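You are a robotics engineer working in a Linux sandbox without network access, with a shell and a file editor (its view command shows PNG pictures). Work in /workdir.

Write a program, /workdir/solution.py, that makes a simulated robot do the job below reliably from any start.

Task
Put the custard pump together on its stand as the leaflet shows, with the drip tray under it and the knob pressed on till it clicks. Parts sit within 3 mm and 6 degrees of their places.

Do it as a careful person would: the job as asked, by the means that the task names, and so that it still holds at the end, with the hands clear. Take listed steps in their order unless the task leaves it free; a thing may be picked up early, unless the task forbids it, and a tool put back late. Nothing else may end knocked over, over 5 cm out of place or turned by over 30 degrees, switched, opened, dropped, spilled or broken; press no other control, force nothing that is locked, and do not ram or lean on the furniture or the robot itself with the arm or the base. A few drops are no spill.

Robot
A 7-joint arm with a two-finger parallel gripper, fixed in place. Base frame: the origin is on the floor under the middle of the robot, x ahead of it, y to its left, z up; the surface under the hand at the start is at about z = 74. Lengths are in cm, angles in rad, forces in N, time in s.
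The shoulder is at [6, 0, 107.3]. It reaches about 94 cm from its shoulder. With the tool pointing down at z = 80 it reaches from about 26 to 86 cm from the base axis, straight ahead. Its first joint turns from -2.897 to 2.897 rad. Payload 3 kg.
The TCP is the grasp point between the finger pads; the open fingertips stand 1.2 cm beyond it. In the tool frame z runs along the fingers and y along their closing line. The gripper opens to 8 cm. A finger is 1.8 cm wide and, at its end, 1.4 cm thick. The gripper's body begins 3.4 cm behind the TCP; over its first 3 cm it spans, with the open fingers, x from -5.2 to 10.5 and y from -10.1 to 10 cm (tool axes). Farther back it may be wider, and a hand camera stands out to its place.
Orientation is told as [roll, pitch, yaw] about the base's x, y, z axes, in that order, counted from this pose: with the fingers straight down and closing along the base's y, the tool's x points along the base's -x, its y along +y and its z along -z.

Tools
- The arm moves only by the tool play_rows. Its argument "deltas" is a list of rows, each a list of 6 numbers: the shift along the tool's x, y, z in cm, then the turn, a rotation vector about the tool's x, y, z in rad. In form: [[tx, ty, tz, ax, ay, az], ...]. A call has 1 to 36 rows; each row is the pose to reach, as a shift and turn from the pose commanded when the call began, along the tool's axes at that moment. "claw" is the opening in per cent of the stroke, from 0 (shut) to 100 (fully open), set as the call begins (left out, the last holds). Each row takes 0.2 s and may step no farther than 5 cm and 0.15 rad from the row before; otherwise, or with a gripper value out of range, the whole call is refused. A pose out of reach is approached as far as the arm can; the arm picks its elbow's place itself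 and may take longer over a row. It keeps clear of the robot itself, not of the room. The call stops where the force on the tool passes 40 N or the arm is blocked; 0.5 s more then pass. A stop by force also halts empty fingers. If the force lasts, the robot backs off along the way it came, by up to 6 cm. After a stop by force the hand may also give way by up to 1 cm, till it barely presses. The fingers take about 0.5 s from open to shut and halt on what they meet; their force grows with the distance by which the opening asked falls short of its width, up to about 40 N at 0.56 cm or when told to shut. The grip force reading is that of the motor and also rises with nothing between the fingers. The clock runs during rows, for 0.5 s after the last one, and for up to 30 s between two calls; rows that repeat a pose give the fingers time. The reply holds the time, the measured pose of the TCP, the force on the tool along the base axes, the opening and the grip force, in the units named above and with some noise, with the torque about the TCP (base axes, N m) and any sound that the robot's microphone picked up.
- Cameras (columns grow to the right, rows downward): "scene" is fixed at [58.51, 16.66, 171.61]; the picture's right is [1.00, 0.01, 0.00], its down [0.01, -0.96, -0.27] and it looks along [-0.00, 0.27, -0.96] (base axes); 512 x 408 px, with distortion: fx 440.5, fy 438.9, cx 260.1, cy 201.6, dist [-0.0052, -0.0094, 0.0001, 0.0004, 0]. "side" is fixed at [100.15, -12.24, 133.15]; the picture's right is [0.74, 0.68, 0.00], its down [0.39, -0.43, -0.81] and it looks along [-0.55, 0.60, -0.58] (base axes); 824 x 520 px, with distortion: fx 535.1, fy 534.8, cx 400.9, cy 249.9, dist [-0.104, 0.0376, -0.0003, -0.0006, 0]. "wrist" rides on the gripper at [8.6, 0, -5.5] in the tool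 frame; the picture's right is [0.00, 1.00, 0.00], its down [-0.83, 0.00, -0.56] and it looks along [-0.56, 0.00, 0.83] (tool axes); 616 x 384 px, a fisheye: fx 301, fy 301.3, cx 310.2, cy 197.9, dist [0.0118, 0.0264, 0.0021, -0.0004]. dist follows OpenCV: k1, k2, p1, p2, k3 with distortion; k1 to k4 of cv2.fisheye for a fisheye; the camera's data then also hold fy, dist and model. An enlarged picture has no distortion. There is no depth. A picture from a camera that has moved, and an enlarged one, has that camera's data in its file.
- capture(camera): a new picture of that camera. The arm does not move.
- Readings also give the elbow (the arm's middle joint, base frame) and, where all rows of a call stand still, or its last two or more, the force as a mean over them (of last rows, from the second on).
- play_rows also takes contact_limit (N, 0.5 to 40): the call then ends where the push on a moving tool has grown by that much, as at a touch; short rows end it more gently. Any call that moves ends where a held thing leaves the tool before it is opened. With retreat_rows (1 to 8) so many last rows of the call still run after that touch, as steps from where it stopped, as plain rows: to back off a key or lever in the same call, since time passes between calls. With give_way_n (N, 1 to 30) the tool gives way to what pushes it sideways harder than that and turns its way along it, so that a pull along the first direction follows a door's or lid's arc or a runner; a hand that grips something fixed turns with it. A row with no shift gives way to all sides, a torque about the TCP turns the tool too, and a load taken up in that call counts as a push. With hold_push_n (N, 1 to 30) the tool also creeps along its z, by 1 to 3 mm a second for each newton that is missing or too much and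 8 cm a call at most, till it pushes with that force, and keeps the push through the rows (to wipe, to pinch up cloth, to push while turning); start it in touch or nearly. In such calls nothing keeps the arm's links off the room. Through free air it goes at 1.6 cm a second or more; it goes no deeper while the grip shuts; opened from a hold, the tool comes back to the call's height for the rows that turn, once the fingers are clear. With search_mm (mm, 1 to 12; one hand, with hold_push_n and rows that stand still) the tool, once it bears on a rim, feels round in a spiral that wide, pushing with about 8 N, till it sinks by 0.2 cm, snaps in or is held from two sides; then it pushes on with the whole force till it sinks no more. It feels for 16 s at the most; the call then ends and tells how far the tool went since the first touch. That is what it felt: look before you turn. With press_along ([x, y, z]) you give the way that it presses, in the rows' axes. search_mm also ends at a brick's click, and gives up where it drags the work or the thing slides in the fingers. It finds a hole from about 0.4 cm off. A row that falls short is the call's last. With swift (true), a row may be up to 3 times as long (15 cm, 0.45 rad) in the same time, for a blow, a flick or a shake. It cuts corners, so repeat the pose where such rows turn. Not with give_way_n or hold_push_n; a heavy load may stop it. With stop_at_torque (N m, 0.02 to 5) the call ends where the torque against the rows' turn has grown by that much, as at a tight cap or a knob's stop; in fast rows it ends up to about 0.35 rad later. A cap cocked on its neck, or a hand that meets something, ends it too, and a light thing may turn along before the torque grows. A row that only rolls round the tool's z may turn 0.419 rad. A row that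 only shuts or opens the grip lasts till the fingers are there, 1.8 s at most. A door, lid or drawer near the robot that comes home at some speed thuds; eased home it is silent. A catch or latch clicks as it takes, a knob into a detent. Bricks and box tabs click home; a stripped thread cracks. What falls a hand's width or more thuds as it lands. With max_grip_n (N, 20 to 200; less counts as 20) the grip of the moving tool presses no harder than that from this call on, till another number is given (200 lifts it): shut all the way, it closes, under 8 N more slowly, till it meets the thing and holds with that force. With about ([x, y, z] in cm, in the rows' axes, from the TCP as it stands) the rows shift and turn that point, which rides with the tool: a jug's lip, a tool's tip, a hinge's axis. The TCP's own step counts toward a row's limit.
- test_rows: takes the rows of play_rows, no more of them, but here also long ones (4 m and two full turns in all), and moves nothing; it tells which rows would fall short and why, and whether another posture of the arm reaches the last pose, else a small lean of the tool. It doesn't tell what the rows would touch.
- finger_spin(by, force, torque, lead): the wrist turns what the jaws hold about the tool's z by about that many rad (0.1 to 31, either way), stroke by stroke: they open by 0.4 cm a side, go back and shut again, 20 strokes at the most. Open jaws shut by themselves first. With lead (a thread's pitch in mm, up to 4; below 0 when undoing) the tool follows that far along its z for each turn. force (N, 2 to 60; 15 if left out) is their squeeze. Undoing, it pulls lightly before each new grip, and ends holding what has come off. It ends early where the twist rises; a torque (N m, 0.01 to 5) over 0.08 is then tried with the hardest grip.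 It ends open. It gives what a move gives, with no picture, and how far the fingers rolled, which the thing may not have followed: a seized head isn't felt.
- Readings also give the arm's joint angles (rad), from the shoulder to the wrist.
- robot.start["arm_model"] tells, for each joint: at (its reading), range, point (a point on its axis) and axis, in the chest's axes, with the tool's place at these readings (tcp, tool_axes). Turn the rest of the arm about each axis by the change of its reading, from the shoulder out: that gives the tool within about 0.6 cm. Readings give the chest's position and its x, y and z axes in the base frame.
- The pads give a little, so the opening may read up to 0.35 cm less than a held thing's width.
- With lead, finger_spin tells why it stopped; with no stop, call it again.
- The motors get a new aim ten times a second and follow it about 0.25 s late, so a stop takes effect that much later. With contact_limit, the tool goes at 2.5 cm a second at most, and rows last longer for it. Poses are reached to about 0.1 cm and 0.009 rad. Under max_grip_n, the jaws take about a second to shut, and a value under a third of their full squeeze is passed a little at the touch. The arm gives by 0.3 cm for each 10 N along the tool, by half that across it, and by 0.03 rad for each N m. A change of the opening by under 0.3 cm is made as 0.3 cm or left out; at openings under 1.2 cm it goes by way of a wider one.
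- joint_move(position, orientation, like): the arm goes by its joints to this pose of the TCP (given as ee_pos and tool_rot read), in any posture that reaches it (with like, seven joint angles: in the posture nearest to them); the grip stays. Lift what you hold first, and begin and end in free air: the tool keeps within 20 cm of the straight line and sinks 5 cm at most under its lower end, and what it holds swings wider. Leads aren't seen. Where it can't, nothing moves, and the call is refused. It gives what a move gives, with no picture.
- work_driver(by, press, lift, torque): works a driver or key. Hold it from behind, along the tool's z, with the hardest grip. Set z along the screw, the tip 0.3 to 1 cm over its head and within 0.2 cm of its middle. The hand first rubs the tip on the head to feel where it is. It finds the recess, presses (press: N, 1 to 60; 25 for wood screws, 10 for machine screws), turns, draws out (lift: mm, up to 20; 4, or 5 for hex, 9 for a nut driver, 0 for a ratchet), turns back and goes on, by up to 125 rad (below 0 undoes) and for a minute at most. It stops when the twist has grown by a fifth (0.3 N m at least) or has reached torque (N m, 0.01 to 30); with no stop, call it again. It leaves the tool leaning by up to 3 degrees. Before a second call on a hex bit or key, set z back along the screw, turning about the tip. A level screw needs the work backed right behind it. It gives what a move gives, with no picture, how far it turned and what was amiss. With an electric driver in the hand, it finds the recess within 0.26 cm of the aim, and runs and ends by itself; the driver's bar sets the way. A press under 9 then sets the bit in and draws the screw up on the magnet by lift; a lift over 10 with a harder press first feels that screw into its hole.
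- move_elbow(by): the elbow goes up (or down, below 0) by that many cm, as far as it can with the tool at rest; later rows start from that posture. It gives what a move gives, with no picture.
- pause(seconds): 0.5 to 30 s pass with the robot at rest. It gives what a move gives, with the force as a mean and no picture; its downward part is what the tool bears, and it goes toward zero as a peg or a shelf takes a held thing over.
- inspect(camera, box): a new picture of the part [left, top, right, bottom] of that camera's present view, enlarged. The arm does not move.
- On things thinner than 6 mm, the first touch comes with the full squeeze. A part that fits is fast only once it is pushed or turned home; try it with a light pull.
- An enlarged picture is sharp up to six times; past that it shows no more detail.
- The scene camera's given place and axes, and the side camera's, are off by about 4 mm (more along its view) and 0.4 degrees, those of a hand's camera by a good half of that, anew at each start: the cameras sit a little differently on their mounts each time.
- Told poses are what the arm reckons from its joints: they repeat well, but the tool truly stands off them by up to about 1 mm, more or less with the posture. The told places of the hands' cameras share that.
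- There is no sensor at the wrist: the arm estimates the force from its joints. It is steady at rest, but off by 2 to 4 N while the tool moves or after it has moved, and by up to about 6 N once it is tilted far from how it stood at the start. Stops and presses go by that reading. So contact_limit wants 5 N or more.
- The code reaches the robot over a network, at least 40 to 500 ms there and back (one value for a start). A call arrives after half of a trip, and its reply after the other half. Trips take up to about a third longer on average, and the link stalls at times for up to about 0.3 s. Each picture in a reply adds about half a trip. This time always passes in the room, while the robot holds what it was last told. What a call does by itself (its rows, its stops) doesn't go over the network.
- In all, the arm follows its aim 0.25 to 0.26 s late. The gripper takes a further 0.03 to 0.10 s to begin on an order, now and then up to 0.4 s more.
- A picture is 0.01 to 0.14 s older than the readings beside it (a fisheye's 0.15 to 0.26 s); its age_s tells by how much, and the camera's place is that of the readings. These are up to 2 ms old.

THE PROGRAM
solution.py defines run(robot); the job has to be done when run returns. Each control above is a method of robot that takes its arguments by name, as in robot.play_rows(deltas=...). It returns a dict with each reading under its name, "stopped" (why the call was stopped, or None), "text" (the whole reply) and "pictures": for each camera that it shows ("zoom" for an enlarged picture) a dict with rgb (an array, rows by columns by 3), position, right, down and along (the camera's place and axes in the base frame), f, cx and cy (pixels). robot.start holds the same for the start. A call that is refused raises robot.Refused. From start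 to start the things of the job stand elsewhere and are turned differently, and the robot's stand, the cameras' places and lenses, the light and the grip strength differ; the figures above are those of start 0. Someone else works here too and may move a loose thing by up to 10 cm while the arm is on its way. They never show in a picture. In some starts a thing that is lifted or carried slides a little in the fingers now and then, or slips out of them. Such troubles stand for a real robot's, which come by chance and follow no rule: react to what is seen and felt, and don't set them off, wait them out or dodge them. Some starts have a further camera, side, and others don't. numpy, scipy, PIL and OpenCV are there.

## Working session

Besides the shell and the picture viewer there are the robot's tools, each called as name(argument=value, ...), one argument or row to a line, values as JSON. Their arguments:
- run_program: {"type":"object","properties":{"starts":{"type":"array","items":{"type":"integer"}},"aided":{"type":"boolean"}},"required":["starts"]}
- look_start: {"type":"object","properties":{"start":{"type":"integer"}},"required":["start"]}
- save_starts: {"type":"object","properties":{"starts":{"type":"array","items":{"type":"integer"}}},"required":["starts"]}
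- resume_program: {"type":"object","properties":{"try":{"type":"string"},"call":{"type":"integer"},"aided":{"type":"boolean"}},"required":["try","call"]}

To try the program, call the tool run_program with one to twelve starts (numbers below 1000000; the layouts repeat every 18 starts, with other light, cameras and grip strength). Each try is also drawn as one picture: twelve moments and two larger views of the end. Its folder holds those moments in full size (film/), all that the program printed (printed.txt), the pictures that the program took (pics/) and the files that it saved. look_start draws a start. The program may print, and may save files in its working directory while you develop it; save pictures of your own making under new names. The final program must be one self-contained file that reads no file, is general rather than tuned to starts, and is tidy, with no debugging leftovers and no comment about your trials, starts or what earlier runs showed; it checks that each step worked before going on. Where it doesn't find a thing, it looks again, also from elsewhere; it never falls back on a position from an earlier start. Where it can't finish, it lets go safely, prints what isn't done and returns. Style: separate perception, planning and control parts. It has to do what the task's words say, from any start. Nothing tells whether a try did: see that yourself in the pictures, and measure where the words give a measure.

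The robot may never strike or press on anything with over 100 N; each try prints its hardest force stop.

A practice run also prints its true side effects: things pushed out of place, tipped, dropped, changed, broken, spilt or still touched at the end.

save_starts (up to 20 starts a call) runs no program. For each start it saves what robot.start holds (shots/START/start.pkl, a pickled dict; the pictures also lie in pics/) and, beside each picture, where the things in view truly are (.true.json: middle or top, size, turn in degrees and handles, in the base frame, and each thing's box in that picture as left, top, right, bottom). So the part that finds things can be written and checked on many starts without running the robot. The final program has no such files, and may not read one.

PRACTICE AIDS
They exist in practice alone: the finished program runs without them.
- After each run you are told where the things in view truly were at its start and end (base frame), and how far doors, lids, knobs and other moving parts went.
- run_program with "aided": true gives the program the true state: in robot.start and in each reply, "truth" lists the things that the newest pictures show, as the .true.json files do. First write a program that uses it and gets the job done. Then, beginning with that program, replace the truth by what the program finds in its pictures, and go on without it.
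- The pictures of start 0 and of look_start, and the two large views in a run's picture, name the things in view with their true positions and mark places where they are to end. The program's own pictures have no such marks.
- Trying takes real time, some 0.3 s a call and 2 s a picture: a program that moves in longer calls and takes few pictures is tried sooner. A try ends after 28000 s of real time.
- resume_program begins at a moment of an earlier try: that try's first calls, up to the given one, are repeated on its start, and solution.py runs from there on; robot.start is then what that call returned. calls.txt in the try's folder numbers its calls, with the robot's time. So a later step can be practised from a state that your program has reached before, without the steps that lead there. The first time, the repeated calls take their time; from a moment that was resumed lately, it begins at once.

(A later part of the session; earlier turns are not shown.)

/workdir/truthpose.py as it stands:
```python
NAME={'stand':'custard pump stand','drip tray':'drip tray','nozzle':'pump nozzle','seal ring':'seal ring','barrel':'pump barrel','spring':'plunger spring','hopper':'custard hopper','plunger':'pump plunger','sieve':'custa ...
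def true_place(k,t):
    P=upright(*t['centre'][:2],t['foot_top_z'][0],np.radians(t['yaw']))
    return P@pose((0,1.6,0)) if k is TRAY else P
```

run_program(
  starts=[60,61,62,63,64,65,66,67,68,69,70,71],
)

```text
start 60: the program ran to its end; ended at 872 s after 402 calls; force stops 0; side effects: none; picture: runs/036_start60/film.png
truly, at the start (base frame, cm): custard pump stand middle [59.9, 39.1, 77.8], turned -49.0 degrees; drip tray middle [35.7, 36.1, 74.9], turned 35.0 degrees; pump nozzle middle [44.4, 43.4, 76.4], turned 71.0 degrees; seal ring middle [65.9, 8.2, 74.4], turned 20.0 degrees; pump barrel middle [63.3, 15.4, 76.6], turned 105.0 degrees; plunger spring middle [60.2, 23.9, 75.3], turned 18.0 degrees; custard hopper middle [48.0, 59.8, 77.6], turned 134.0 degrees; pump plunger middle [75.7, 22.8, 80.1], turned -42.0 degrees; custard sieve middle [36.5, 54.3, 75.0], turned 45.0 degrees; hopper lid middle [46.3, 25.5, 75.3], turned -17.0 degrees; plunger knob middle [79.2, 32.4, 75.3], turned -14.0 degrees
truly, at the end (base frame, cm): custard pump stand middle [59.9, 39.1, 77.8], turned -49.0 degrees; drip tray middle [57.2, 36.8, 76.4], turned -49.0 degrees; seal ring middle [58.4, 37.7, 82.0], turned 76.0 degrees; pump barrel middle [58.3, 37.8, 85.0], turned 119.0 degrees; custard hopper middle [58.4, 37.8, 89.8], turned 119.0 degrees; pump plunger middle [58.3, 37.8, 92.0], turned -154.0 degrees; custard sieve middle [58.3, 37.8, 91.9], turned 11.0 degrees; hopper lid middle [58.4, 37.8, 94.1], turned -17.0 degrees; plunger knob middle [58.3, 37.8, 97.9], turned 106.0 degrees; custard pump leaflet middle [75.6, 58.3, 87.3], turned -47.0 degrees; pump parts holder middle [73.7, 24.6, 75.1], turned -42.0 degrees
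The pump is assembled and the knob has clicked.

start 61: the program ran to its end; ended at 574 s after 315 calls; force stops 0; side effects: none; picture: runs/036_start61/film.png
truly, at the start (base frame, cm): custard pump stand middle [56.3, 49.7, 77.8], turned 47.0 degrees; drip tray middle [60.3, 31.4, 74.9], turned -141.0 degrees; pump nozzle middle [77.9, 28.7, 76.4], turned -76.0 degrees; seal ring middle [66.4, 38.8, 74.4], turned -91.0 degrees; pump barrel middle [68.6, 22.1, 76.6], turned -9.0 degrees; plunger spring middle [44.1, 34.8, 75.3], turned 168.0 degrees; custard hopper middle [45.6, 61.2, 77.6], turned -51.0 degrees; pump plunger middle [78.1, 40.6, 80.1], turned -51.0 degrees; custard sieve middle [30.7, 67.4, 75.0], turned -154.0 degrees; hopper lid middle [35.4, 51.2, 75.3], turned 137.0 degrees; plunger knob middle [62.3, 58.9, 75.3], turned 139.0 degrees
truly, at the end (base frame, cm): custard pump stand middle [56.3, 49.7, 77.8], turned 47.0 degrees; drip tray middle [58.9, 47.3, 76.4], turned 47.0 degrees; pump nozzle middle [57.7, 48.3, 81.4], turned -76.0 degrees; seal ring middle [57.8, 48.4, 82.0], turned -99.0 degrees; pump barrel middle [57.7, 48.3, 85.0], turned 21.0 degrees; plunger spring middle [57.7, 48.2, 85.1], turned 162.0 degrees; custard hopper middle [57.7, 48.3, 89.8], turned -67.0 degrees; pump plunger middle [57.7, 48.3, 92.0], turned -31.0 degrees; custard sieve middle [57.8, 48.3, 91.9], turned 179.0 degrees; hopper lid middle [57.8, 48.3, 94.1], turned 121.0 degrees; plunger knob middle [57.8, 48.3, 98.0], turned -27.0 degrees; custard pump leaflet middle [73.8, 71.9, 87.3], turned -33.0 degrees; pump parts holder middle [76.3, 42.7, 75.1], turned -51.0 degrees
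The pump is assembled and the knob has clicked.

start 62: the program ran to its end; ended at 469 s after 269 calls; force stops 0; side effects: none; picture: runs/036_start62/film.png
truly, at the start (base frame, cm): custard pump stand middle [59.7, 38.1, 77.8], turned -45.0 degrees; drip tray middle [56.8, 14.1, 74.9], turned 67.0 degrees; pump nozzle middle [45.4, 30.4, 76.4], turned 136.0 degrees; seal ring middle [64.2, 26.8, 74.4], turned -94.0 degrees; pump barrel middle [74.4, 12.3, 76.6], turned -113.0 degrees; plunger spring middle [41.4, 24.8, 75.3], turned -23.0 degrees; custard hopper middle [46.1, 56.9, 77.6], turned 119.0 degrees; pump plunger middle [77.6, 31.7, 80.1], turned -49.0 degrees; custard sieve middle [29.6, 51.3, 75.0], turned 17.0 degrees; hopper lid middle [37.9, 39.5, 75.3], turned -40.0 degrees; plunger knob middle [82.6, 26.1, 75.3], turned -80.0 degrees
truly, at the end (base frame, cm): custard pump stand middle [59.7, 38.1, 77.8], turned -45.0 degrees; drip tray middle [57.2, 35.6, 76.4], turned -45.0 degrees; pump nozzle middle [58.3, 36.6, 81.4], turned 122.0 degrees; seal ring middle [58.3, 36.7, 82.0], turned -47.0 degrees; pump barrel middle [58.3, 36.6, 85.0], turned -98.0 degrees; plunger spring middle [58.3, 36.6, 85.1], turned -23.0 degrees; custard hopper middle [58.2, 36.6, 89.8], turned 102.0 degrees; pump plunger middle [58.2, 36.6, 92.0], turned -45.0 degrees; custard sieve middle [58.2, 36.6, 91.9], turned -12.0 degrees; hopper lid middle [58.2, 36.6, 94.1], turned -55.0 degrees; plunger knob middle [58.2, 36.6, 97.9], turned -95.0 degrees; custard pump leaflet middle [83.1, 47.3, 87.3], turned -45.0 degrees; pump parts holder middle [75.8, 33.8, 75.1], turned -49.0 degrees
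The pump is assembled and the knob has clicked.

start 63: the program ran to its end; ended at 1014 s after 551 calls; force stops 0; side effects: none; picture: runs/036_start63/film.png
truly, at the start (base frame, cm): custard pump stand middle [60.1, 46.2, 77.8], turned -37.0 degrees; drip tray middle [58.1, 22.0, 74.9], turned 170.0 degrees; pump nozzle middle [73.0, 21.7, 76.4], turned 52.0 degrees; seal ring middle [64.8, 11.6, 74.4], turned 6.0 degrees; pump barrel middle [77.3, 25.0, 76.6], turned -91.0 degrees; plunger spring middle [77.4, 37.9, 75.3], turned 153.0 degrees; custard hopper middle [47.6, 59.9, 77.6], turned -49.0 degrees; pump plunger middle [72.6, 33.5, 80.1], turned -51.0 degrees; custard sieve middle [35.8, 53.3, 75.0], turned -138.0 degrees; hopper lid middle [44.2, 32.4, 75.3], turned -89.0 degrees; plunger knob middle [82.5, 31.8, 75.3], turned 94.0 degrees
truly, at the end (base frame, cm): custard pump stand middle [60.1, 46.2, 77.8], turned -37.0 degrees; drip tray middle [58.0, 43.3, 76.4], turned -37.0 degrees; seal ring middle [58.9, 44.6, 82.0], turned -52.0 degrees; pump barrel middle [58.8, 44.5, 85.0], turned -33.0 degrees; custard hopper middle [58.9, 44.6, 89.8], turned -63.0 degrees; pump plunger middle [58.8, 44.5, 92.0], turned -32.0 degrees; custard sieve middle [58.8, 44.5, 91.9], turned -90.0 degrees; hopper lid middle [58.9, 44.5, 94.1], turned -68.0 degrees; plunger knob middle [58.8, 44.5, 97.9], turned 109.0 degrees; custard pump leaflet middle [80.6, 58.5, 87.3], turned -50.0 degrees; pump parts holder middle [70.9, 35.6, 75.1], turned -51.0 degrees
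The pump is assembled and the knob has clicked.

start 64: the program ran to its end; ended at 565 s after 291 calls; force stops 0; side effects: none; picture: runs/036_start64/film.png
truly, at the start (base frame, cm): custard pump stand middle [61.1, 39.0, 77.8], turned -136.0 degrees; drip tray middle [65.9, 18.7, 74.9], turned -110.0 degrees; pump nozzle middle [76.2, 33.7, 76.4], turned -131.0 degrees; seal ring middle [51.8, 17.8, 74.4], turned -147.0 degrees; pump barrel middle [85.7, 22.3, 76.6], turned -27.0 degrees; plunger spring middle [78.9, 11.0, 75.3], turned -142.0 degrees; custard hopper middle [46.4, 54.9, 77.6], turned -149.0 degrees; pump plunger middle [74.9, 26.1, 80.1], turned -35.0 degrees; custard sieve middle [31.9, 45.3, 75.0], turned -53.0 degrees; hopper lid middle [44.0, 36.6, 75.3], turned -42.0 degrees; plunger knob middle [73.4, 7.7, 75.3], turned 137.0 degrees; pump parts holder middle [72.6, 27.7, 75.1], turned -35.0 degrees
truly, at the end (base frame, cm): custard pump stand middle [61.1, 39.0, 77.8], turned -136.0 degrees; drip tray middle [58.6, 41.7, 76.4], turned -136.0 degrees; pump nozzle middle [59.7, 40.5, 81.4], turned -146.0 degrees; seal ring middle [59.7, 40.5, 82.0], turned -111.0 degrees; pump barrel middle [59.6, 40.4, 85.0], turned -12.0 degrees; plunger spring middle [59.6, 40.4, 85.1], turned -131.0 degrees; custard hopper middle [59.6, 40.5, 89.8], turned -165.0 degrees; pump plunger middle [59.6, 40.4, 92.0], turned -29.0 degrees; custard sieve middle [59.7, 40.5, 91.9], turned -81.0 degrees; hopper lid middle [59.7, 40.5, 94.1], turned -57.0 degrees; plunger knob middle [59.6, 40.4, 97.9], turned 168.0 degrees; custard pump leaflet middle [73.0, 56.9, 87.3], turned -41.0 degrees; pump parts holder middle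 [72.6, 27.7, 75.1], turned -35.0 degrees
The pump is assembled and the knob has clicked.

start 65: the program ran to its end; ended at 521 s after 289 calls; force stops 0; side effects: none; picture: runs/036_start65/film.png
truly, at the start (base frame, cm): custard pump stand middle [53.4, 35.1, 77.8], turned -49.0 degrees; drip tray middle [42.7, 22.3, 74.9], turned -170.0 degrees; pump nozzle middle [74.5, 21.8, 76.4], turned -16.0 degrees; seal ring middle [51.9, 5.4, 74.4], turned 144.0 degrees; pump barrel middle [56.6, 9.7, 76.6], turned 7.0 degrees; plunger spring middle [62.5, 14.6, 75.3], turned 110.0 degrees; custard hopper middle [43.3, 45.7, 77.6], turned -43.0 degrees; pump plunger middle [71.3, 26.3, 80.1], turned -35.0 degrees; custard sieve middle [36.3, 61.7, 75.0], turned -101.0 degrees; hopper lid middle [24.2, 41.5, 75.3], turned -153.0 degrees; plunger knob middle [64.6, 5.5, 75.3], turned -139.0 degrees; tartlet middle [70.3, -5.4, 75.5], turned 135.0 degrees; pump parts holder middle [69.0, 27.9, 75.1], turned -35.0 degrees; tartlet middle [76.2, 0.6, 75.5], turned -175.0 degrees; narrow tray middle [79.2, 3.5, 74.4], turned -45.0 degrees; tartlet middle [82.2, 6.5, 75.5], turned -125.0 degrees
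truly, at the end (base frame, cm): custard pump stand middle [53.4, 35.1, 77.8], turned -49.0 degrees; drip tray middle [50.8, 32.8, 76.4], turned -49.0 degrees; pump nozzle middle [52.0, 33.8, 81.4], turned 44.0 degrees; seal ring middle [52.0, 33.8, 82.0], turned 154.0 degrees; pump barrel middle [52.0, 33.8, 85.0], turned 22.0 degrees; plunger spring middle [51.9, 33.8, 85.1], turned 106.0 degrees; custard hopper middle [52.0, 33.8, 89.8], turned -57.0 degrees; pump plunger middle [51.9, 33.8, 92.0], turned -29.0 degrees; custard sieve middle [52.0, 33.8, 91.9], turned -124.0 degrees; hopper lid middle [52.0, 33.8, 94.1], turned -170.0 degrees; plunger knob middle [51.9, 33.8, 98.0], turned -110.0 degrees; custard pump leaflet middle [74.6, 51.7, 87.3], turned -33.0 degrees; pump parts holder middle [69.0, 27.9, 75.1], turned -35.0 degrees
The pump is assembled and the knob has clicked.

start 66: the program ran to its end; ended at 526 s after 290 calls; force stops 0; side effects: none; picture: runs/036_start66/film.png
truly, at the start (base frame, cm): custard pump stand middle [51.5, 39.1, 77.8], turned -43.0 degrees; drip tray middle [61.1, 18.0, 74.9], turned 132.0 degrees; pump nozzle middle [39.7, 31.9, 76.4], turned 75.0 degrees; seal ring middle [39.9, 31.7, 74.4], turned -125.0 degrees; pump barrel middle [73.7, 24.7, 76.6], turned -90.0 degrees; plunger spring middle [45.4, 22.1, 75.3], turned -99.0 degrees; custard hopper middle [39.1, 47.3, 77.6], turned -52.0 degrees; pump plunger middle [69.8, 31.0, 80.1], turned -46.0 degrees; custard sieve middle [28.2, 55.3, 75.0], turned -44.0 degrees; hopper lid middle [23.8, 39.9, 75.3], turned -144.0 degrees; plunger knob middle [29.9, 31.8, 75.3], turned 59.0 degrees
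truly, at the end (base frame, cm): custard pump stand middle [51.5, 39.1, 77.8], turned -43.0 degrees; drip tray middle [49.2, 36.5, 76.4], turned -43.0 degrees; pump nozzle middle [50.1, 37.6, 81.4], turned 75.0 degrees; seal ring middle [50.2, 37.6, 82.0], turned -136.0 degrees; pump barrel middle [50.2, 37.7, 85.0], turned -135.0 degrees; plunger spring middle [50.2, 37.7, 85.1], turned -89.0 degrees; custard hopper middle [50.2, 37.7, 89.8], turned -68.0 degrees; pump plunger middle [50.2, 37.7, 92.0], turned -30.0 degrees; custard sieve middle [50.3, 37.6, 91.9], turned -73.0 degrees; hopper lid middle [50.3, 37.6, 94.1], turned -159.0 degrees; plunger knob middle [50.2, 37.7, 97.9], turned 44.0 degrees; custard pump leaflet middle [66.5, 55.8, 87.3], turned -42.0 degrees; pump parts holder middle [67.9, 33.1, 75.1], turned -46.0 degrees
The pump is assembled and the knob has clicked.

start 67: the program ran to its end; ended at 480 s after 271 calls; force stops 0; side effects: none; picture: runs/036_start67/film.png
truly, at the start (base frame, cm): custard pump stand middle [66.0, 32.5, 77.8], turned -40.0 degrees; drip tray middle [63.0, 10.4, 74.9], turned 15.0 degrees; pump nozzle middle [85.7, 27.7, 76.4], turned -125.0 degrees; seal ring middle [85.1, 8.8, 74.4], turned 25.0 degrees; pump barrel middle [76.1, 12.8, 76.6], turned 105.0 degrees; plunger spring middle [72.3, 1.5, 75.3], turned -107.0 degrees; custard hopper middle [55.6, 42.6, 77.6], turned -50.0 degrees; pump plunger middle [79.9, 22.0, 80.1], turned -46.0 degrees; custard sieve middle [49.0, 55.6, 75.0], turned -119.0 degrees; hopper lid middle [37.5, 32.9, 75.3], turned -56.0 degrees; plunger knob middle [51.0, 24.6, 75.3], turned 149.0 degrees
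truly, at the end (base frame, cm): custard pump stand middle [66.0, 32.5, 77.8], turned -40.0 degrees; drip tray middle [63.7, 29.8, 76.4], turned -40.0 degrees; pump nozzle middle [64.7, 31.0, 81.4], turned -109.0 degrees; seal ring middle [64.7, 31.0, 82.0], turned 130.0 degrees; pump barrel middle [64.7, 31.0, 85.0], turned 106.0 degrees; plunger spring middle [64.7, 30.9, 85.1], turned -75.0 degrees; custard hopper middle [64.7, 31.0, 89.8], turned -65.0 degrees; pump plunger middle [64.8, 31.0, 92.0], turned -29.0 degrees; custard sieve middle [64.8, 31.0, 91.9], turned -132.0 degrees; hopper lid middle [64.8, 31.0, 94.1], turned -56.0 degrees; plunger knob middle [64.8, 31.0, 98.0], turned 149.0 degrees; pump parts holder middle [78.0, 24.0, 75.1], turned -46.0 degrees; custard pump leaflet middle [84.3, 50.5, 87.3], turned -39.0 degrees
The pump is assembled and the knob has clicked.

start 68: the program ran to its end; ended at 613 s after 353 calls; force stops 0; side effects: none; picture: runs/036_start68/film.png
truly, at the start (base frame, cm): custard pump stand middle [59.2, 48.0, 77.8], turned -42.0 degrees; drip tray middle [48.1, 34.5, 74.9], turned 66.0 degrees; pump nozzle middle [63.5, 32.3, 76.4], turned -13.0 degrees; seal ring middle [66.1, 11.5, 74.4], turned 79.0 degrees; pump barrel middle [71.1, 27.0, 76.6], turned -96.0 degrees; plunger spring middle [59.5, 28.8, 75.3], turned 50.0 degrees; custard hopper middle [40.8, 61.7, 77.6], turned -151.0 degrees; pump plunger middle [73.4, 37.2, 80.1], turned -34.0 degrees; custard sieve middle [26.8, 53.6, 75.0], turned 51.0 degrees; hopper lid middle [35.7, 43.4, 75.3], turned -59.0 degrees; plunger knob middle [61.3, 21.3, 75.3], turned 82.0 degrees; tartlet middle [73.8, 5.2, 75.5], turned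 135.0 degrees; tartlet middle [79.8, 11.2, 75.5], turned -175.0 degrees
truly, at the end (base frame, cm): custard pump stand middle [59.2, 48.0, 77.8], turned -42.0 degrees; drip tray middle [56.8, 45.4, 76.4], turned -42.0 degrees; seal ring middle [57.9, 46.6, 82.0], turned 111.0 degrees; pump barrel middle [57.9, 46.5, 85.0], turned -81.0 degrees; plunger spring middle [57.9, 46.5, 85.1], turned -164.0 degrees; custard hopper middle [57.8, 46.5, 89.8], turned -168.0 degrees; pump plunger middle [57.9, 46.6, 92.0], turned -14.0 degrees; custard sieve middle [57.9, 46.6, 91.9], turned 20.0 degrees; hopper lid middle [57.9, 46.5, 94.1], turned -73.0 degrees; plunger knob middle [57.9, 46.6, 97.9], turned 112.0 degrees; custard pump leaflet middle [78.3, 61.2, 87.3], turned -50.0 degrees; pump parts holder middle [71.1, 38.8, 75.1], turned -34.0 degrees
truly, parts that move: pink tart box inner wall turns from 90 (shut) to 0 (open) degrees: -0 at the start, -0 to -0 on the way, -0 at the end
The pump is assembled and the knob has clicked.

start 69: the program ran to its end; ended at 421 s after 267 calls; force stops 0; side effects: none; picture: runs/036_start69/film.png
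truly, at the start (base frame, cm): custard pump stand middle [68.4, -19.4, 77.8], turned -90.0 degrees; drip tray middle [52.0, -35.5, 74.9], turned -35.0 degrees; pump nozzle middle [79.7, -31.7, 76.4], turned -48.0 degrees; seal ring middle [62.8, -36.4, 74.4], turned 99.0 degrees; pump barrel middle [58.5, -49.0, 76.6], turned -22.0 degrees; plunger spring middle [56.3, -18.3, 75.3], turned 110.0 degrees; custard hopper middle [70.6, -2.3, 77.6], turned 102.0 degrees; pump plunger middle [69.9, -41.9, 80.1], turned -97.0 degrees; custard sieve middle [52.1, 6.5, 75.0], turned -166.0 degrees; hopper lid middle [47.2, -9.1, 75.3], turned 97.0 degrees; plunger knob middle [48.4, -23.2, 75.3], turned 76.0 degrees
truly, at the end (base frame, cm): custard pump stand middle [68.4, -19.4, 77.8], turned -90.0 degrees; drip tray middle [64.8, -19.4, 76.4], turned -90.0 degrees; pump nozzle middle [66.3, -19.5, 81.4], turned -33.0 degrees; seal ring middle [66.4, -19.5, 82.0], turned 113.0 degrees; pump barrel middle [66.3, -19.4, 85.0], turned -6.0 degrees; plunger spring middle [66.3, -19.5, 85.1], turned 111.0 degrees; custard hopper middle [66.3, -19.4, 89.8], turned 86.0 degrees; pump plunger middle [66.2, -19.4, 92.0], turned -74.0 degrees; custard sieve middle [66.3, -19.4, 91.9], turned 164.0 degrees; hopper lid middle [66.3, -19.4, 94.1], turned 97.0 degrees; plunger knob middle [66.2, -19.4, 97.9], turned 91.0 degrees; custard pump leaflet middle [93.0, -25.0, 87.3], turned -91.0 degrees; pump parts holder middle [70.2, -39.2, 75.1], turned -97.0 degrees
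The pump is assembled and the knob has clicked.

start 70: the program ran to its end; ended at 657 s after 393 calls; force stops 0; side effects: none; picture: runs/036_start70/film.png
truly, at the start (base frame, cm): custard pump stand middle [55.8, 52.2, 77.8], turned -44.0 degrees; drip tray middle [49.3, 30.7, 74.9], turned 162.0 degrees; pump nozzle middle [64.8, 24.5, 76.4], turned 177.0 degrees; seal ring middle [55.5, 19.4, 74.4], turned 119.0 degrees; pump barrel middle [62.9, 17.7, 76.6], turned 133.0 degrees; plunger spring middle [67.2, 32.6, 75.3], turned 1.0 degrees; custard hopper middle [39.1, 62.1, 77.6], turned -75.0 degrees; pump plunger middle [70.6, 40.0, 80.1], turned -65.0 degrees; custard sieve middle [23.6, 57.2, 75.0], turned 132.0 degrees; hopper lid middle [30.5, 44.0, 75.3], turned -119.0 degrees; plunger knob middle [83.5, 39.3, 75.3], turned -98.0 degrees; pump parts holder middle [69.4, 42.5, 75.1], turned -65.0 degrees; tartlet middle [70.3, 8.8, 75.5], turned 135.0 degrees
truly, at the end (base frame, cm): custard pump stand middle [55.8, 52.2, 77.8], turned -44.0 degrees; drip tray middle [53.4, 49.7, 76.4], turned -44.0 degrees; seal ring middle [54.5, 50.8, 82.0], turned 147.0 degrees; pump barrel middle [54.4, 50.8, 85.0], turned 163.0 degrees; custard hopper middle [54.4, 50.8, 89.8], turned -91.0 degrees; pump plunger middle [54.4, 50.8, 92.0], turned -44.0 degrees; hopper lid middle [54.5, 50.8, 94.1], turned -134.0 degrees; plunger knob middle [54.4, 50.8, 97.9], turned -179.0 degrees; custard pump leaflet middle [70.0, 69.4, 87.3], turned -40.0 degrees; pump parts holder middle [69.4, 42.5, 75.1], turned -65.0 degrees
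truly, parts that move: pink tart box inner wall turns from 90 (shut) to 0 (open) degrees: -0 at the start, -0 to -0 on the way, -0 at the end; pink tart box left front ear turns from 90 (shut) to 0 (open) degrees: -0 at the start, -0 to -0 on the way, -0 at the end
The pump is assembled and the knob has clicked.

start 71: the program ran to its end; ended at 733 s after 391 calls; force stops 0; side effects: none; picture: runs/036_start71/film.png
truly, at the start (base frame, cm): custard pump stand middle [65.8, 36.7, 77.8], turned -47.0 degrees; drip tray middle [72.6, 10.1, 74.9], turned 125.0 degrees; pump nozzle middle [84.3, 12.0, 76.4], turned 71.0 degrees; seal ring middle [61.9, 15.5, 74.4], turned -22.0 degrees; pump barrel middle [82.9, 35.8, 76.6], turned 144.0 degrees; plunger spring middle [74.0, 22.9, 75.3], turned 171.0 degrees; custard hopper middle [53.5, 56.9, 77.6], turned -140.0 degrees; pump plunger middle [81.9, 25.1, 80.1], turned -41.0 degrees; custard sieve middle [42.6, 42.6, 75.0], turned -122.0 degrees; hopper lid middle [51.8, 27.4, 75.3], turned -34.0 degrees; plunger knob middle [79.2, 17.6, 75.3], turned 136.0 degrees
truly, at the end (base frame, cm): custard pump stand middle [65.8, 36.7, 77.8], turned -47.0 degrees; drip tray middle [63.2, 34.3, 76.4], turned -47.0 degrees; pump nozzle middle [64.3, 35.3, 81.4], turned -135.0 degrees; seal ring middle [64.3, 35.3, 82.0], turned -37.0 degrees; pump barrel middle [64.4, 35.3, 85.0], turned 114.0 degrees; plunger spring middle [64.5, 35.3, 85.1], turned 150.0 degrees; custard hopper middle [64.5, 35.3, 89.8], turned -156.0 degrees; pump plunger middle [64.4, 35.3, 92.0], turned -29.0 degrees; custard sieve middle [64.5, 35.3, 91.9], turned -134.0 degrees; hopper lid middle [64.5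, 35.3, 94.1], turned -36.0 degrees; plunger knob middle [64.4, 35.3, 97.9], turned 151.0 degrees; pump parts holder middle [79.8, 27.0, 75.1], turned -41.0 degrees; custard pump leaflet middle [83.8, 57.6, 87.3], turned -40.0 degrees
The pump is assembled and the knob has clicked.
```

```bash
cd /workdir && ls && cat build.sh && N=9 W=100 ./S 036
```

```text
L
S
bench_plan.py
build.sh
debug_tail.py
devlib.py
exp_drop.py
exp_ring.py
exp_ring2.py
explib.py
leaflets.pkl
margins.py
measure.py
mkexp.sh
mont.py
mount0.npy
pics
ringexp.py
ringpicks.py
runs
shots
solution.py
src
start0
sub.py
test_cal.py
test_fallen.py
test_find.py
test_held.py
test_neigh.py
test_plan.py
tp2.py
tp3.py
tp4.py
tp_ring.py
tp_tray.py
truthlib.py
truthpose.py
why.py
#!/bin/bash
cd /workdir
cat src/*.py > solution.py
if [ "$1" != final ]; then cat truthpose.py debug_tail.py >> solution.py; fi
python3 -c "import ast;ast.parse(open('solution.py').read())" && wc -l solution.py
== 036_start60 real time 1107 cpu 238
Looking again: the nozzle has slipped out of the fingers.
PUT_ASIDE nozzle (after #89)
Looking again: the nozzle has slipped out of the fingers.
PUT_ASIDE nozzle (after #118)
Looking again: the plunger has slipped out of the fingers.
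PUT_ASIDE plunger (after #289)
== 036_start61 real time 850 cpu 131
PUT_ASIDE knob (after #41)
Looking again: the fingers did not close on the seal ring.
== 036_start62 real time 705 cpu 92
== 036_start63 real time 1235 cpu 266
PUT_ASIDE drip tray (after #42)
Looking again: the seal ring has slipped out of the fingers.
TAMP seal ring (after #145)
   HOME False seal ring
TAMP seal ring (after #156)
   HOME False seal ring
PUT_ASIDE seal ring (after #164)
Looking again: the fingers did not close on the seal ring.
TAMP seal ring (after #195)
== 036_start64 real time 716 cpu 84
== 036_start65 real time 788 cpu 113
PUT_ASIDE drip tray (after #43)
== 036_start66 real time 786 cpu 112
PUT_ASIDE drip tray (after #41)
== 036_start67 real time 705 cpu 94
== 036_start68 real time 993 cpu 204
Looking again: the drip tray has slipped out of the fingers.
Looking again: the spring has slipped out of the fingers.
PUT_ASIDE spring (after #195)
== 036_start69 real time 665 cpu 88
== 036_start70 real time 1044 cpu 125
Looking again: the sieve has slipped out of the fingers.
Looking again: the knob met something on its way in.
== 036_start71 real time 1017 cpu 173
PUT_ASIDE drip tray (after #38)
Looking again: the nozzle has slipped out of the fingers.
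PUT_ASIDE nozzle (after #119)
PUT_ASIDE nozzle (after #158)
TAMP seal ring (after #223)
```

```bash
cd /workdir && wc -l src/* 2>/dev/null; cat S; cat L
```

```text
   103 src/a_head.py
   224 src/b_shapes.py
   200 src/c_parts.py
   100 src/c_robot.py
   142 src/d_view.py
   112 src/e_fit.py
   141 src/f_find.py
   140 src/g_table.py
   232 src/h_eyes.py
   260 src/i_scout.py
   464 src/k_plan.py
   128 src/m_arm.py
   243 src/p_job.py
  2489 total
#!/bin/bash
# S run [start]: first events of every start of a run
for d in /workdir/runs/$1_start${2:-*}; do echo "== $(basename $d) $(tail -1 $d/log.txt)"
grep -a "^Looking\|^Stopping\|^While\|MISSING\|^PUT_ASIDE\|HOME False\|^TAMP\|Error\|REFUSED\|passed its limit" $d/log.txt | sed 's/; the commanded pose.*//; s/ q3=[-0-9.]*//; s/ F\[[^]]*\]//; s/stops so far[^|]*//' | uniq | head -${N:-8} | cut -c1-${W:-120}; done
#!/bin/bash
# L run start [from-pattern]: short log
f=$(ls -d /workdir/runs/$1_start$2)/log.txt
grep -v "inspect\|capture\|^  #.*joint\[\|find wide\|find zoom\|placed\|^  File\|^    [ ~^a-z]" $f | cut -c1-${W:-150}
```

```bash
cd /workdir && cat src/a_head.py src/b_shapes.py src/c_parts.py
```

```text
"""Assembles the custard pump on its stand. Lengths are in cm, angles in rad, forces in N."""

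import itertools
from collections import Counter
from dataclasses import dataclass, replace
from functools import cache

import cv2
import numpy as np
from scipy.optimize import least_squares
from scipy.spatial.transform import Rotation

UP = np.array([0.0, 0.0, 1.0])
DOWNWARD = np.diag([-1.0, 1.0, -1.0])


class Trouble(Exception):
    """A step did not work out; the message says what was seen or felt, the weight how much patience it uses up."""

    def __init__(self, message, weight=1):
        super().__init__(message)
        self.weight = weight


class Impasse(Exception):
    """The job cannot be finished."""


# ======================================================================================
# Poses (4 x 4 matrices)
# ======================================================================================

def pose(position=(0, 0, 0), rotation=None):
    matrix = np.eye(4)
    matrix[:3, 3] = position
    if rotation is not None:
        matrix[:3, :3] = rotation
    return matrix


def turn(rotation_vector):
    return cv2.Rodrigues(np.array(rotation_vector, float))[0]


def turn_vector(rotation):
    return Rotation.from_matrix(rotation[:3, :3]).as_rotvec()


def upright(x, y, z, yaw=0.0):
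    return pose((x, y, z), turn(UP * yaw))


def inverse(matrix):
    return pose(-matrix[:3, :3].T @ matrix[:3, 3], matrix[:3, :3].T)


def carry(matrix, points):
    return np.asarray(points, float) @ matrix[:3, :3].T + matrix[:3, 3]


def shifted(matrix, shift):
    return pose(matrix[:3, 3] + shift, matrix[:3, :3])


def blend(first, last, share):
    spin = turn_vector(first[:3, :3].T @ last[:3, :3])
    return pose(first[:3, 3] + share * (last[:3, 3] - first[:3, 3]),
                first[:3, :3] @ turn(share * spin))


def gap(first, last):
    """Distance and angle between two poses."""
    return (np.linalg.norm(last[:3, 3] - first[:3, 3]),
            np.linalg.norm(turn_vector(first[:3, :3].T @ last[:3, :3])))


def unit(vectors):
    vectors = np.asarray(vectors, float)
    return vectors / np.maximum(np.linalg.norm(vectors, axis=-1, keepdims=True), 1e-9)


def dot(first, second):
    return np.sum(first * second, axis=-1, keepdims=True)


def wrap(angle):
    return (angle + np.pi) % (2 * np.pi) - np.pi


def heading(vector):
    return np.arctan2(vector[1], vector[0])


def lean(matrix):
    """Angle between a pose's z axis and the vertical."""
    return np.arccos(np.clip(matrix[2, 2], -1, 1))


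def turn_onto(source, target):
    """The smallest rotation that takes one direction to another."""
    axis = np.cross(source, target)
    return turn(unit(axis) * np.arctan2(np.linalg.norm(axis), np.dot(source, target)))


# ======================================================================================
# Shapes: each tells how far points are from it and which edges a camera would see
# ======================================================================================

class Turned:
    """A solid of revolution about z, from its outline of (radius, height) corners.

    Corners listed in `smooth` do not show as an edge.
    """

    CELL = 0.02
    ROOM = 2.0

    def __init__(self, outline, smooth=()):
        self.outline = np.array(outline, float)
        self.radius, self.height = self.outline.max(axis=0)
        self.rims = [corner for index, corner in enumerate(self.outline)
                     if corner[0] > 0 and index not in smooth]
        self.extent = np.array([self.radius + self.ROOM, self.height + 2 * self.ROOM])
        solid = np.zeros(np.int32(self.extent[::-1] / self.CELL) + 2, np.uint8)
        cv2.fillPoly(solid, [np.int32(np.round((self.outline + [0, self.ROOM]) / self.CELL))], 1)
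        outside, inside = (cv2.distanceTransform(mask, cv2.DIST_L2, 5) for mask in (1 - solid, solid))
        self.section = (outside - np.maximum(inside - 1, 0)) * self.CELL

    def distance(self, points):
        radius, height = np.hypot(points[..., 0], points[..., 1]), points[..., 2]
        column = np.int32(np.minimum(radius, self.extent[0]) / self.CELL + 0.5)
        row = np.int32(np.clip(height + self.ROOM, 0, self.extent[1]) / self.CELL + 0.5)
        beyond = np.hypot(np.maximum(radius - self.radius, 0),
                          np.maximum(np.abs(height - self.height / 2) - self.height / 2, 0))
        near = self.section[row, column]
        return np.where(beyond > self.ROOM, np.maximum(beyond, near), near)

    def contains(self, points):
        return self.distance(points) < -0.015

    def edges(self, eye, spacing):
        """Points and directions of the rims, and of the outline as seen from `eye`."""
        points, directions = [np.zeros((0, 3))], [np.zeros((0, 3))]
        for radius, height in self.rims:
            angle = np.linspace(0, 2 * np.pi, int(2 * np.pi * radius / spacing) + 4, endpoint=False)
            points.append(np.c_[radius * np.cos(angle), radius * np.sin(angle), height + 0 * angle])
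            directions.append(np.c_[-np.sin(angle), np.cos(angle), 0 * angle])
        for low, high in zip(self.outline, np.roll(self.outline, -1, axis=0)):
            out, rise = high - low
            if rise < 0.25 or min(low[0], high[0]) == 0:
                continue
            cosine = (low[0] + out / rise * (eye[2] - low[1])) / max(np.hypot(*eye[:2]), 1e-6)
            if abs(cosine) >= 1:
                continue
            count = int(np.hypot(out, rise) / spacing) + 1
            radius, height = (low + (np.arange(count)[:, None] + 0.5) / count * (high - low)).T
            for angle in heading(eye) + np.array([-1, 1]) * np.arccos(cosine):
                points.append(np.c_[radius * np.cos(angle), radius * np.sin(angle), height])
                directions.append(np.tile(unit([out * np.cos(angle), out * np.sin(angle), rise]),
                                          (count, 1)))
        return np.vstack(points), np.vstack(directions)


@dataclass(eq=False)
class Slab:
    """An upright prism over a rectangle with rounded corners, hollow if `wall` is given."""

    x: tuple
    y: tuple
    z: tuple
    corner: float = 0.0
    wall: float = 0.0

    def _sideways(self, points):
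        across = np.abs(points[..., 0] - sum(self.x) / 2) - (self.x[1] - self.x[0]) / 2 + self.corner
        along = np.abs(points[..., 1] - sum(self.y) / 2) - (self.y[1] - self.y[0]) / 2 + self.corner
        side = (np.hypot(np.maximum(across, 0), np.maximum(along, 0))
                + np.minimum(np.maximum(across, along), 0) - self.corner)
        return np.maximum(side, -self.wall - side) if self.wall else side

    def distance(self, points):
        side = self._sideways(points)
        level = np.abs(points[..., 2] - sum(self.z) / 2) - (self.z[1] - self.z[0]) / 2
        return np.hypot(np.maximum(side, 0), np.maximum(level, 0)) + np.minimum(np.maximum(side, level), 0)

    def contains(self, points):
        return (self._sideways(points) < -0.03) & (points[..., 2] > self.z[0] + 0.03) & (points[..., 2] < self.z[1] - 0.03)

    def border(self, spacing, inset=0.0):
        """Points and directions round the rectangle."""
        radius = max(self.corner - inset, 0.0)
        keep = inset + radius
        (left, right), (near, far) = self.x, self.y
        centres = np.array([[right - keep, far - keep], [left + keep, far - keep],
                            [left + keep, near + keep], [right - keep, near + keep]])
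        points, angles = [], []
        for index, centre in enumerate(centres):
            count = int(radius * np.pi / 2 / spacing)
            arc = (index + (np.arange(count) + 0.5) / max(count, 1)) * np.pi / 2
            run = centres[(index + 1) % 4] - centre
            count = int(np.linalg.norm(run) / spacing)
            share = (np.arange(count)[:, None] + 0.5) / max(count, 1)
            angles += [arc, np.full(count, (index + 1) * np.pi / 2)]
            points += [np.tile(centre, (len(arc), 1)), centre + share * run]
        angle = np.concatenate(angles)
        return (np.vstack(points) + radius * np.c_[np.cos(angle), np.sin(angle)],
                np.c_[-np.sin(angle), np.cos(angle), 0 * angle])

    def edges(self, eye, spacing):
        loops = [(0.0, self.z[0]), (0.0, self.z[1])] + ([(self.wall, self.z[1])] if self.wall else [])
        points, directions = [], []
        for inset, height in loops:
            flat, along = self.border(spacing, inset)
            points.append(np.c_[flat, np.full(len(flat), height)])
            directions.append(along)
        return np.vstack(points), np.vstack(directions)


class Floor(Slab):
    """A slab that hides things but has no edges of its own."""

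    def edges(self, eye, spacing):
        return np.zeros((2, 0, 3))


@dataclass(eq=False)
class Pierced:
    """A shape with an upright hole through it; the hole's wall is a shape of its own."""

    shape: Slab
    centre: tuple
    radius: float

    def distance(self, points):
        return np.maximum(self.shape.distance(points), self._within(points))

    def contains(self, points):
        return self.shape.contains(points) & (self._within(points) < 0)

    def edges(self, eye, spacing):
        return self.shape.edges(eye, spacing)

    def _within(self, points):
        return self.radius - np.hypot(points[..., 0] - self.centre[0], points[..., 1] - self.centre[1])


@dataclass(eq=False)
class Coil:
    """A wire wound about z, ending above the x axis."""

    middle: float
    wire: float
    height: float
    turns: float

    @property
    def radius(self):
        return self.middle + self.wire

    def sleeve(self):
        """The tube that the turns fill."""
        inner = self.middle - self.wire
        return Turned([(inner, 0), (self.radius, 0), (self.radius, self.height), (inner, self.height)])

    def distance(self, points):
        return np.hypot(np.maximum(np.hypot(points[..., 0], points[..., 1]) - self.radius, 0),
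                        np.maximum(np.abs(points[..., 2] - self.height / 2) - self.height / 2, 0))

    def contains(self, points):
        pitch = (self.height - 2 * self.wire) / self.turns
        phase = np.arctan2(points[..., 1], points[..., 0]) / (2 * np.pi)
        below = np.round((self.height - self.wire - points[..., 2]) / pitch + phase) - phase
        rise = points[..., 2] - (self.height - self.wire - below * pitch)
        out = np.hypot(points[..., 0], points[..., 1]) - self.middle
        return (below >= 0) & (below <= self.turns) & (np.hypot(out, rise) < self.wire - 0.025)

    def edges(self, eye, spacing):
        pitch = (self.height - 2 * self.wire) / self.turns
        below = np.arange(0, self.turns, spacing / (2 * np.pi * self.middle))
        cosine, sine = np.cos(-2 * np.pi * below), np.sin(-2 * np.pi * below)
        core = np.c_[self.middle * cosine, self.middle * sine, self.height - self.wire - below * pitch]
        along = unit(np.c_[-sine, cosine, np.full(len(below), pitch / (2 * np.pi * self.middle))])
        aside = self.wire * unit(np.cross(along, eye - core))
        return np.vstack([core + aside, core - aside]), np.vstack([along, along])


class Built:
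    """Several shapes, each at its own pose, that move as one."""

    def __init__(self, *members):
        self.members = [member if isinstance(member, tuple) else (member, np.eye(4)) for member in members]

    def distance(self, points):
        return np.min([shape.distance(carry(inverse(place), points)) for shape, place in self.members], axis=0)

    def contains(self, points):
        return np.any([shape.contains(carry(np.linalg.inv(place), points))
                       for shape, place in self.members], axis=0)

    def edges(self, eye, spacing):
        points, directions = [], []
        for shape, place in self.members:
            at, along = shape.edges(carry(np.linalg.inv(place), eye), spacing)
            points.append(carry(place, at))
            directions.append(along @ place[:3, :3].T)
        return np.vstack(points), np.vstack(directions)


@cache
def skeleton(shape):
    """Points along a shape's edges and along its outline as seen from the side."""
    return shape.edges(np.array([1e3, 0, 0]), 0.7)[0]


@cache
def bounds(shape):
    """The middle and the half sizes of the box round a shape."""
    low, high = skeleton(shape).min(axis=0), skeleton(shape).max(axis=0)
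    return (low + high) / 2, (high - low) / 2 + 0.1


def middle_of(shape, place):
    return carry(place, bounds(shape)[0])


def lowest(shape, place):
    return carry(place, skeleton(shape))[:, 2].min()

# ======================================================================================
# The pump's parts and the other things on the table
# ======================================================================================

@dataclass(frozen=True)
class Look:
    """How a thing shows from above: a band of one colour at one height. `least` is the score that tells it."""

    least: float
    colour: str
    height: float
    inner: float
    outer: float
    rim: float = 0.0
    turns: int = 1


@dataclass(frozen=True)
class Hold:
    """Where the fingers take a part (in its own axes), how wide it is there and their opening.

    A soft part is squeezed only so far. The fingers close along the part's y, unless the hold is `crosswise`.
    In a `snug` hold one finger fills the part's hole: the tool cannot be tilted, and the part cannot slide sideways.
    """

    point: tuple
    width: float
    opening: float
    squeeze_to: float = 0.0
    crosswise: bool = False
    snug: bool = False

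    def tight(self):
        """The same hold with the fingers opened no more than they must."""
        return replace(self, opening=self.opening - (0.3 if self.squeeze_to else 0.55) * (self.opening - self.width))


@dataclass(frozen=True)
class Rest:
    """How a part may lie after a fall, and how the pads can take it then.

    `leans` are those of its axis, and let go at a lean of `rights` it stands up by itself (in degrees).
    `colour` shows most at `anchor`, a height on that axis.
    """

    leans: tuple
    rights: float
    colour: str
    anchor: float
    holds: tuple = ()
    reversible: bool = False


@dataclass(frozen=True)
class Seat:
    """Where a part's foot sits over the stand's foot, what it slides on, and for how far.

    A part is let go `drop` above its seat where the hand cannot follow it all the way.
    """

    height: float
    onto: str
    travel: float
    drop: float = 0.0


@dataclass(frozen=True, eq=False)
class Kind:
    name: str
    shape: object
    look: Look
    hold: Hold = None
    seat: Seat = None
    rest: Rest = None
    other_holds: tuple = ()


TABLE_LEVEL = 74.0
HOLE = np.array([0.0, -2.0, 7.6])
BORE = Turned([(0.85, 0), (1.3, 0), (1.3, 1.2), (0.95, 1.2), (0.85, 1.1)], smooth=(1, 2))
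STAND = Kind(
    "stand",
    Built(Slab((-6.5, 6.5), (-8, 8), (0.3, 1.41), 0.15),
          Slab((4.2, 4.9), (-5.0, 2.7), (1.4, 2.02)), Slab((-4.9, -4.2), (-5.0, 2.7), (1.4, 2.02)),
          Slab((-4.2, 4.2), (2.15, 2.7), (1.4, 2.02)),
          Pierced(Slab((-2.1, 2.1), (-4.2, 7.4), (6.4, 7.6), 1.1), HOLE[:2], 1.1),
          (BORE, pose(HOLE - 1.2 * UP)),
          (Turned([(0, 0), (1.2, 0), (1.2, 5), (0, 5)], smooth=(1, 2)), pose((0, 5.4, 1.4)))),
    Look(0.5, "blue", 2.0, 0.0, 6.5, turns=36))

TRAY = Kind(
    "drip tray",
    Built(Slab((-4, 4), (-4, 4), (0.27, 1.38), 0.72, wall=0.27), Floor((-3.9, 3.9), (-3.9, 3.9), (0.05, 0.35), 0.72),
          Slab((-0.68, 0.68), (-7.2, -3.9), (0.18, 1.8), 0.15)),
    Look(0.75, "white", 1.0, 0.0, 4.0, turns=36),
    Hold((0, -5.9, 1.55), 1.35, 3.2, crosswise=True), Seat(1.4, "stand", 6.8), Rest((0,), 0, "white", 0.7),
    (Hold((0, 3.87, 1.7), 0.25, 2.0), *(Hold((side, 0, 1.7), 0.25, 2.0, crosswise=True) for side in (-3.87, 3.87))))
NOZZLE = Kind(
    "nozzle",
    Turned([(0, 0), (0.48, 0), (0.8, 0.9), (0.8, 2.6), (1.2, 2.6), (1.2, 4.65), (1.05, 4.8), (0.5, 4.8),
            (0.5, 4.0), (0, 4.0)], smooth=(8,)),
    Look(0.7, "yellow", 4.6, 0.0, 1.2, 1.2),
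    Hold((0, 0, 4.3), 2.35, 3.8), Seat(5.0, "stand", 2.6),
    Rest((0, 90, 180), 0, "yellow", 2.8,
         (Hold((0, 0, 3.9), 2.35, 3.8), Hold((0, 0, 1.2), 1.55, 3.2), Hold((0, 0, 2.4), 4.75, 6.0, crosswise=True))))
RING = Kind(
    "seal ring",
    Turned([(1.35, 0), (1.85, 0), (1.9, 0.05), (1.9, 0.75), (1.85, 0.8), (1.35, 0.8), (1.25, 0.7), (1.25, 0.1)],
           smooth=(0, 1, 4)),
    Look(0.6, "red", 0.7, 1.25, 1.9, 1.9),
    Hold((0, 1.44, 1.6), 0.85, 1.45, snug=True), Seat(7.6, "nozzle", 2.2, drop=2.2),
    Rest((0, 90), 45, "red", 0.4, (Hold((0, 0, 0.6), 2.75, 5.2, squeeze_to=2.75),), reversible=True),
    (Hold((0, 0, 1.33), 2.75, 5.2, squeeze_to=2.75),))
BARREL = Kind(
    "barrel",
    Turned([(1.4, 0), (1.7, 0), (1.7, 5.15), (1.66, 5.2), (1.4, 5.2), (1.27, 5.06), (1.27, 0.14)],
           smooth=(0, 3, 6)),
    Look(0.75, "dark", 5.1, 0.0, 1.25, 1.6),
    Hold((0, 0, 4.4), 3.35, 4.8), Seat(8.4, "nozzle", 1.4),
    Rest((0, 90), 20, "steel", 2.6, (Hold((0, 0, 3.8), 3.35, 4.8), Hold((0, 0, 2.6), 5.15, 6.4, crosswise=True)),
         reversible=True))
SPRING = Kind(
    "spring", Coil(0.985, 0.16, 2.64, 5),
    Look(0.4, "green", 2.0, 0.5, 1.15, turns=8),
    Hold((0, 0, 2.7), 2.2, 3.7), Seat(9.8, "barrel", 3.8, drop=2.7),
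    Rest((0, 90), 24, "green", 1.3, (Hold((0, 0, 2.35), 2.2, 3.7), Hold((0, 0, 1.3), 2.6, 4.0, crosswise=True)),
         reversible=True))
HOPPER = Kind(
    "hopper",
    Turned([(1.9, 0), (2.2, 0), (2.2, 2.0), (5.3, 4.6), (5.3, 7.2), (5.12, 7.2), (5.05, 7.13), (5.05, 4.85),
            (1.3, 1.8), (1.3, 1.4), (1.76, 1.4), (1.76, 0.14)], smooth=(0, 5, 9, 10, 11)),
    Look(0.6, "", 7.2, 0.0, 5.3, 5.2),
    Hold((0, 5.15, 6.6), 0.35, 2.4), Seat(12.2, "barrel", 1.4),
    Rest((0, 56, 90, 180), 14, "steel", 4.3, tuple(Hold((0, side, 6.3), 0.35, 2.4) for side in (-5.15, 5.15))))
PLUNGER = Kind(
    "plunger",
    Turned([(0, 0), (1.05, 0), (1.2, 0.15), (1.2, 2.0), (0.5, 2.15), (0.5, 11.05), (0.35, 11.2), (0, 11.2)],
           smooth=(1, 4)),
    Look(0.75, "white", 2.5, 0.5, 1.2, 1.25),
    Hold((0, 0, 10.3), 0.95, 2.6), Seat(12.4, "hopper", 1.6),
    Rest((0, 94), 0, "white", 1.5,
         (*(Hold((0, 0, height), 0.95, 2.6) for height in (10.3, 8.0, 5.5, 3.6)), Hold((0, 0, 1.1), 2.35, 3.8))))
SIEVE = Kind(
    "sieve",
    Turned([(0.68, 0), (4.86, 0), (4.86, 0.95), (4.52, 0.95), (4.52, 0.3), (0.9, 0.3), (0.9, 2.08), (0.68, 2.1),
            (0.55, 1.95), (0.55, 0.13)], smooth=(0, 5, 9)),
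    Look(0.7, "yellow", 0.9, 0.0, 4.85, 4.85),
    Hold((0, 0, 2.45), 1.7, 3.2), Seat(16.8, "plunger", 6.8, drop=1.7), Rest((0, 164), 40, "yellow", 0.5))
LID = Kind(
    "lid",
    Turned([(0.7, 0.6), (4.5, 0.6), (4.5, 0), (4.8, 0), (4.95, 0.15), (4.95, 0.6), (5.41, 0.6), (5.41, 0.89),
            (5.32, 1.01), (1.1, 1.0), (1.1, 2.55), (1.05, 2.6), (0.76, 2.6), (0.55, 2.4), (0.55, 0.75)],
           smooth=(0, 1, 2, 3, 5, 9, 11, 14)),
    Look(0.9, "white", 1.0, 1.2, 5.4, 5.4),
    Hold((0, 0, 2.55), 2.1, 3.6), Seat(18.8, "plunger", 4.2), Rest((0, 159), 40, "white", 0.8))
KNOB = Kind(
    "knob",
    Turned([(0.66, 0), (1.2, 0), (1.2, 1.0), (1.65, 1.0), (1.9, 1.25), (1.9, 2.19), (1.4, 2.7), (0, 2.7),
            (0, 1.05), (0.52, 1.05), (0.52, 0.14)], smooth=(0, 2, 6, 9, 10)),
    Look(0.8, "dark", 2.2, 0.0, 1.9, 1.9),
    Hold((0, 0, 2.1), 3.65, 5.2), Seat(22.55, "plunger", 1.05),
    Rest((0, 58, 90, 180), 20, "dark", 1.5,
         (Hold((0, 0, 1.7), 3.65, 5.2), Hold((0, 0, -0.2), 2.35, 3.9), Hold((0, 0, 1.35), 2.65, 4.4, crosswise=True))))

STEPS = (TRAY, NOZZLE, RING, BARREL, SPRING, HOPPER, PLUNGER, SIEVE, LID, KNOB)

HOLDER = Kind(
    "parts holder",
    Built(Pierced(Slab((-5.5, 5.5), (-2.25, 2.25), (0, 2.3), 0.6), (2.75, 0), 1.4)),
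    Look(0.65, "brown", 2.0, 0.0, 2.6, turns=36))
FINDING_ORDER = (SIEVE, LID, HOLDER, PLUNGER, HOPPER, TRAY, RING, SPRING, KNOB, NOZZLE, BARREL)
POCKET = np.array([2.75, 0.0, 0.5])
TARTLET = Kind(
    "tartlet", Turned([(0, 0.4), (1.8, 0.4), (2.55, 2.5), (1.9, 2.7), (0, 2.7)], smooth=(1,)),
    Look(1.0, "yellow", 2.5, 0.0, 1.8, 1.9))
UNDER_TARTLET = Turned([(0, 0), (6, 0), (6, 0.8), (0, 0.8)])
LEAFLET_SIZE = np.array([42.0, 30.3])
LEAFLET_SLOPE = np.radians(62)
LEAFLET = Built((Slab((-21, 21), (0, LEAFLET_SIZE[1]), (-0.2, 0)), pose((0, 0, 0.15), turn([LEAFLET_SLOPE, 0, 0]))))


def is_upright(place):
    return lean(place) < 0.35


def resting(kind, point, angle, yaw):
    """The place of a part that rests at a point, anchor over it, with its axis leaning by an angle toward yaw."""
    place = pose(rotation=turn(yaw * UP) @ turn([0, angle, 0])) @ pose(-kind.rest.anchor * UP)
    return shifted(place, point - (lowest(kind.shape, place) if angle else place[2, 3]) * UP)


def ends(kind, place):
    """A part's place, and the same room filled the other way up if both its ends are alike."""
    return [place, place @ pose(kind.shape.height * UP, turn([np.pi, 0, 0]))] if kind.rest.reversible else [place]


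def squared(place, direction):
    """A round part's place, spun about its axis so that its y comes nearest to a direction."""
    return place @ upright(0, 0, 0, heading(direction @ place[:3, :3]) - np.pi / 2)
```

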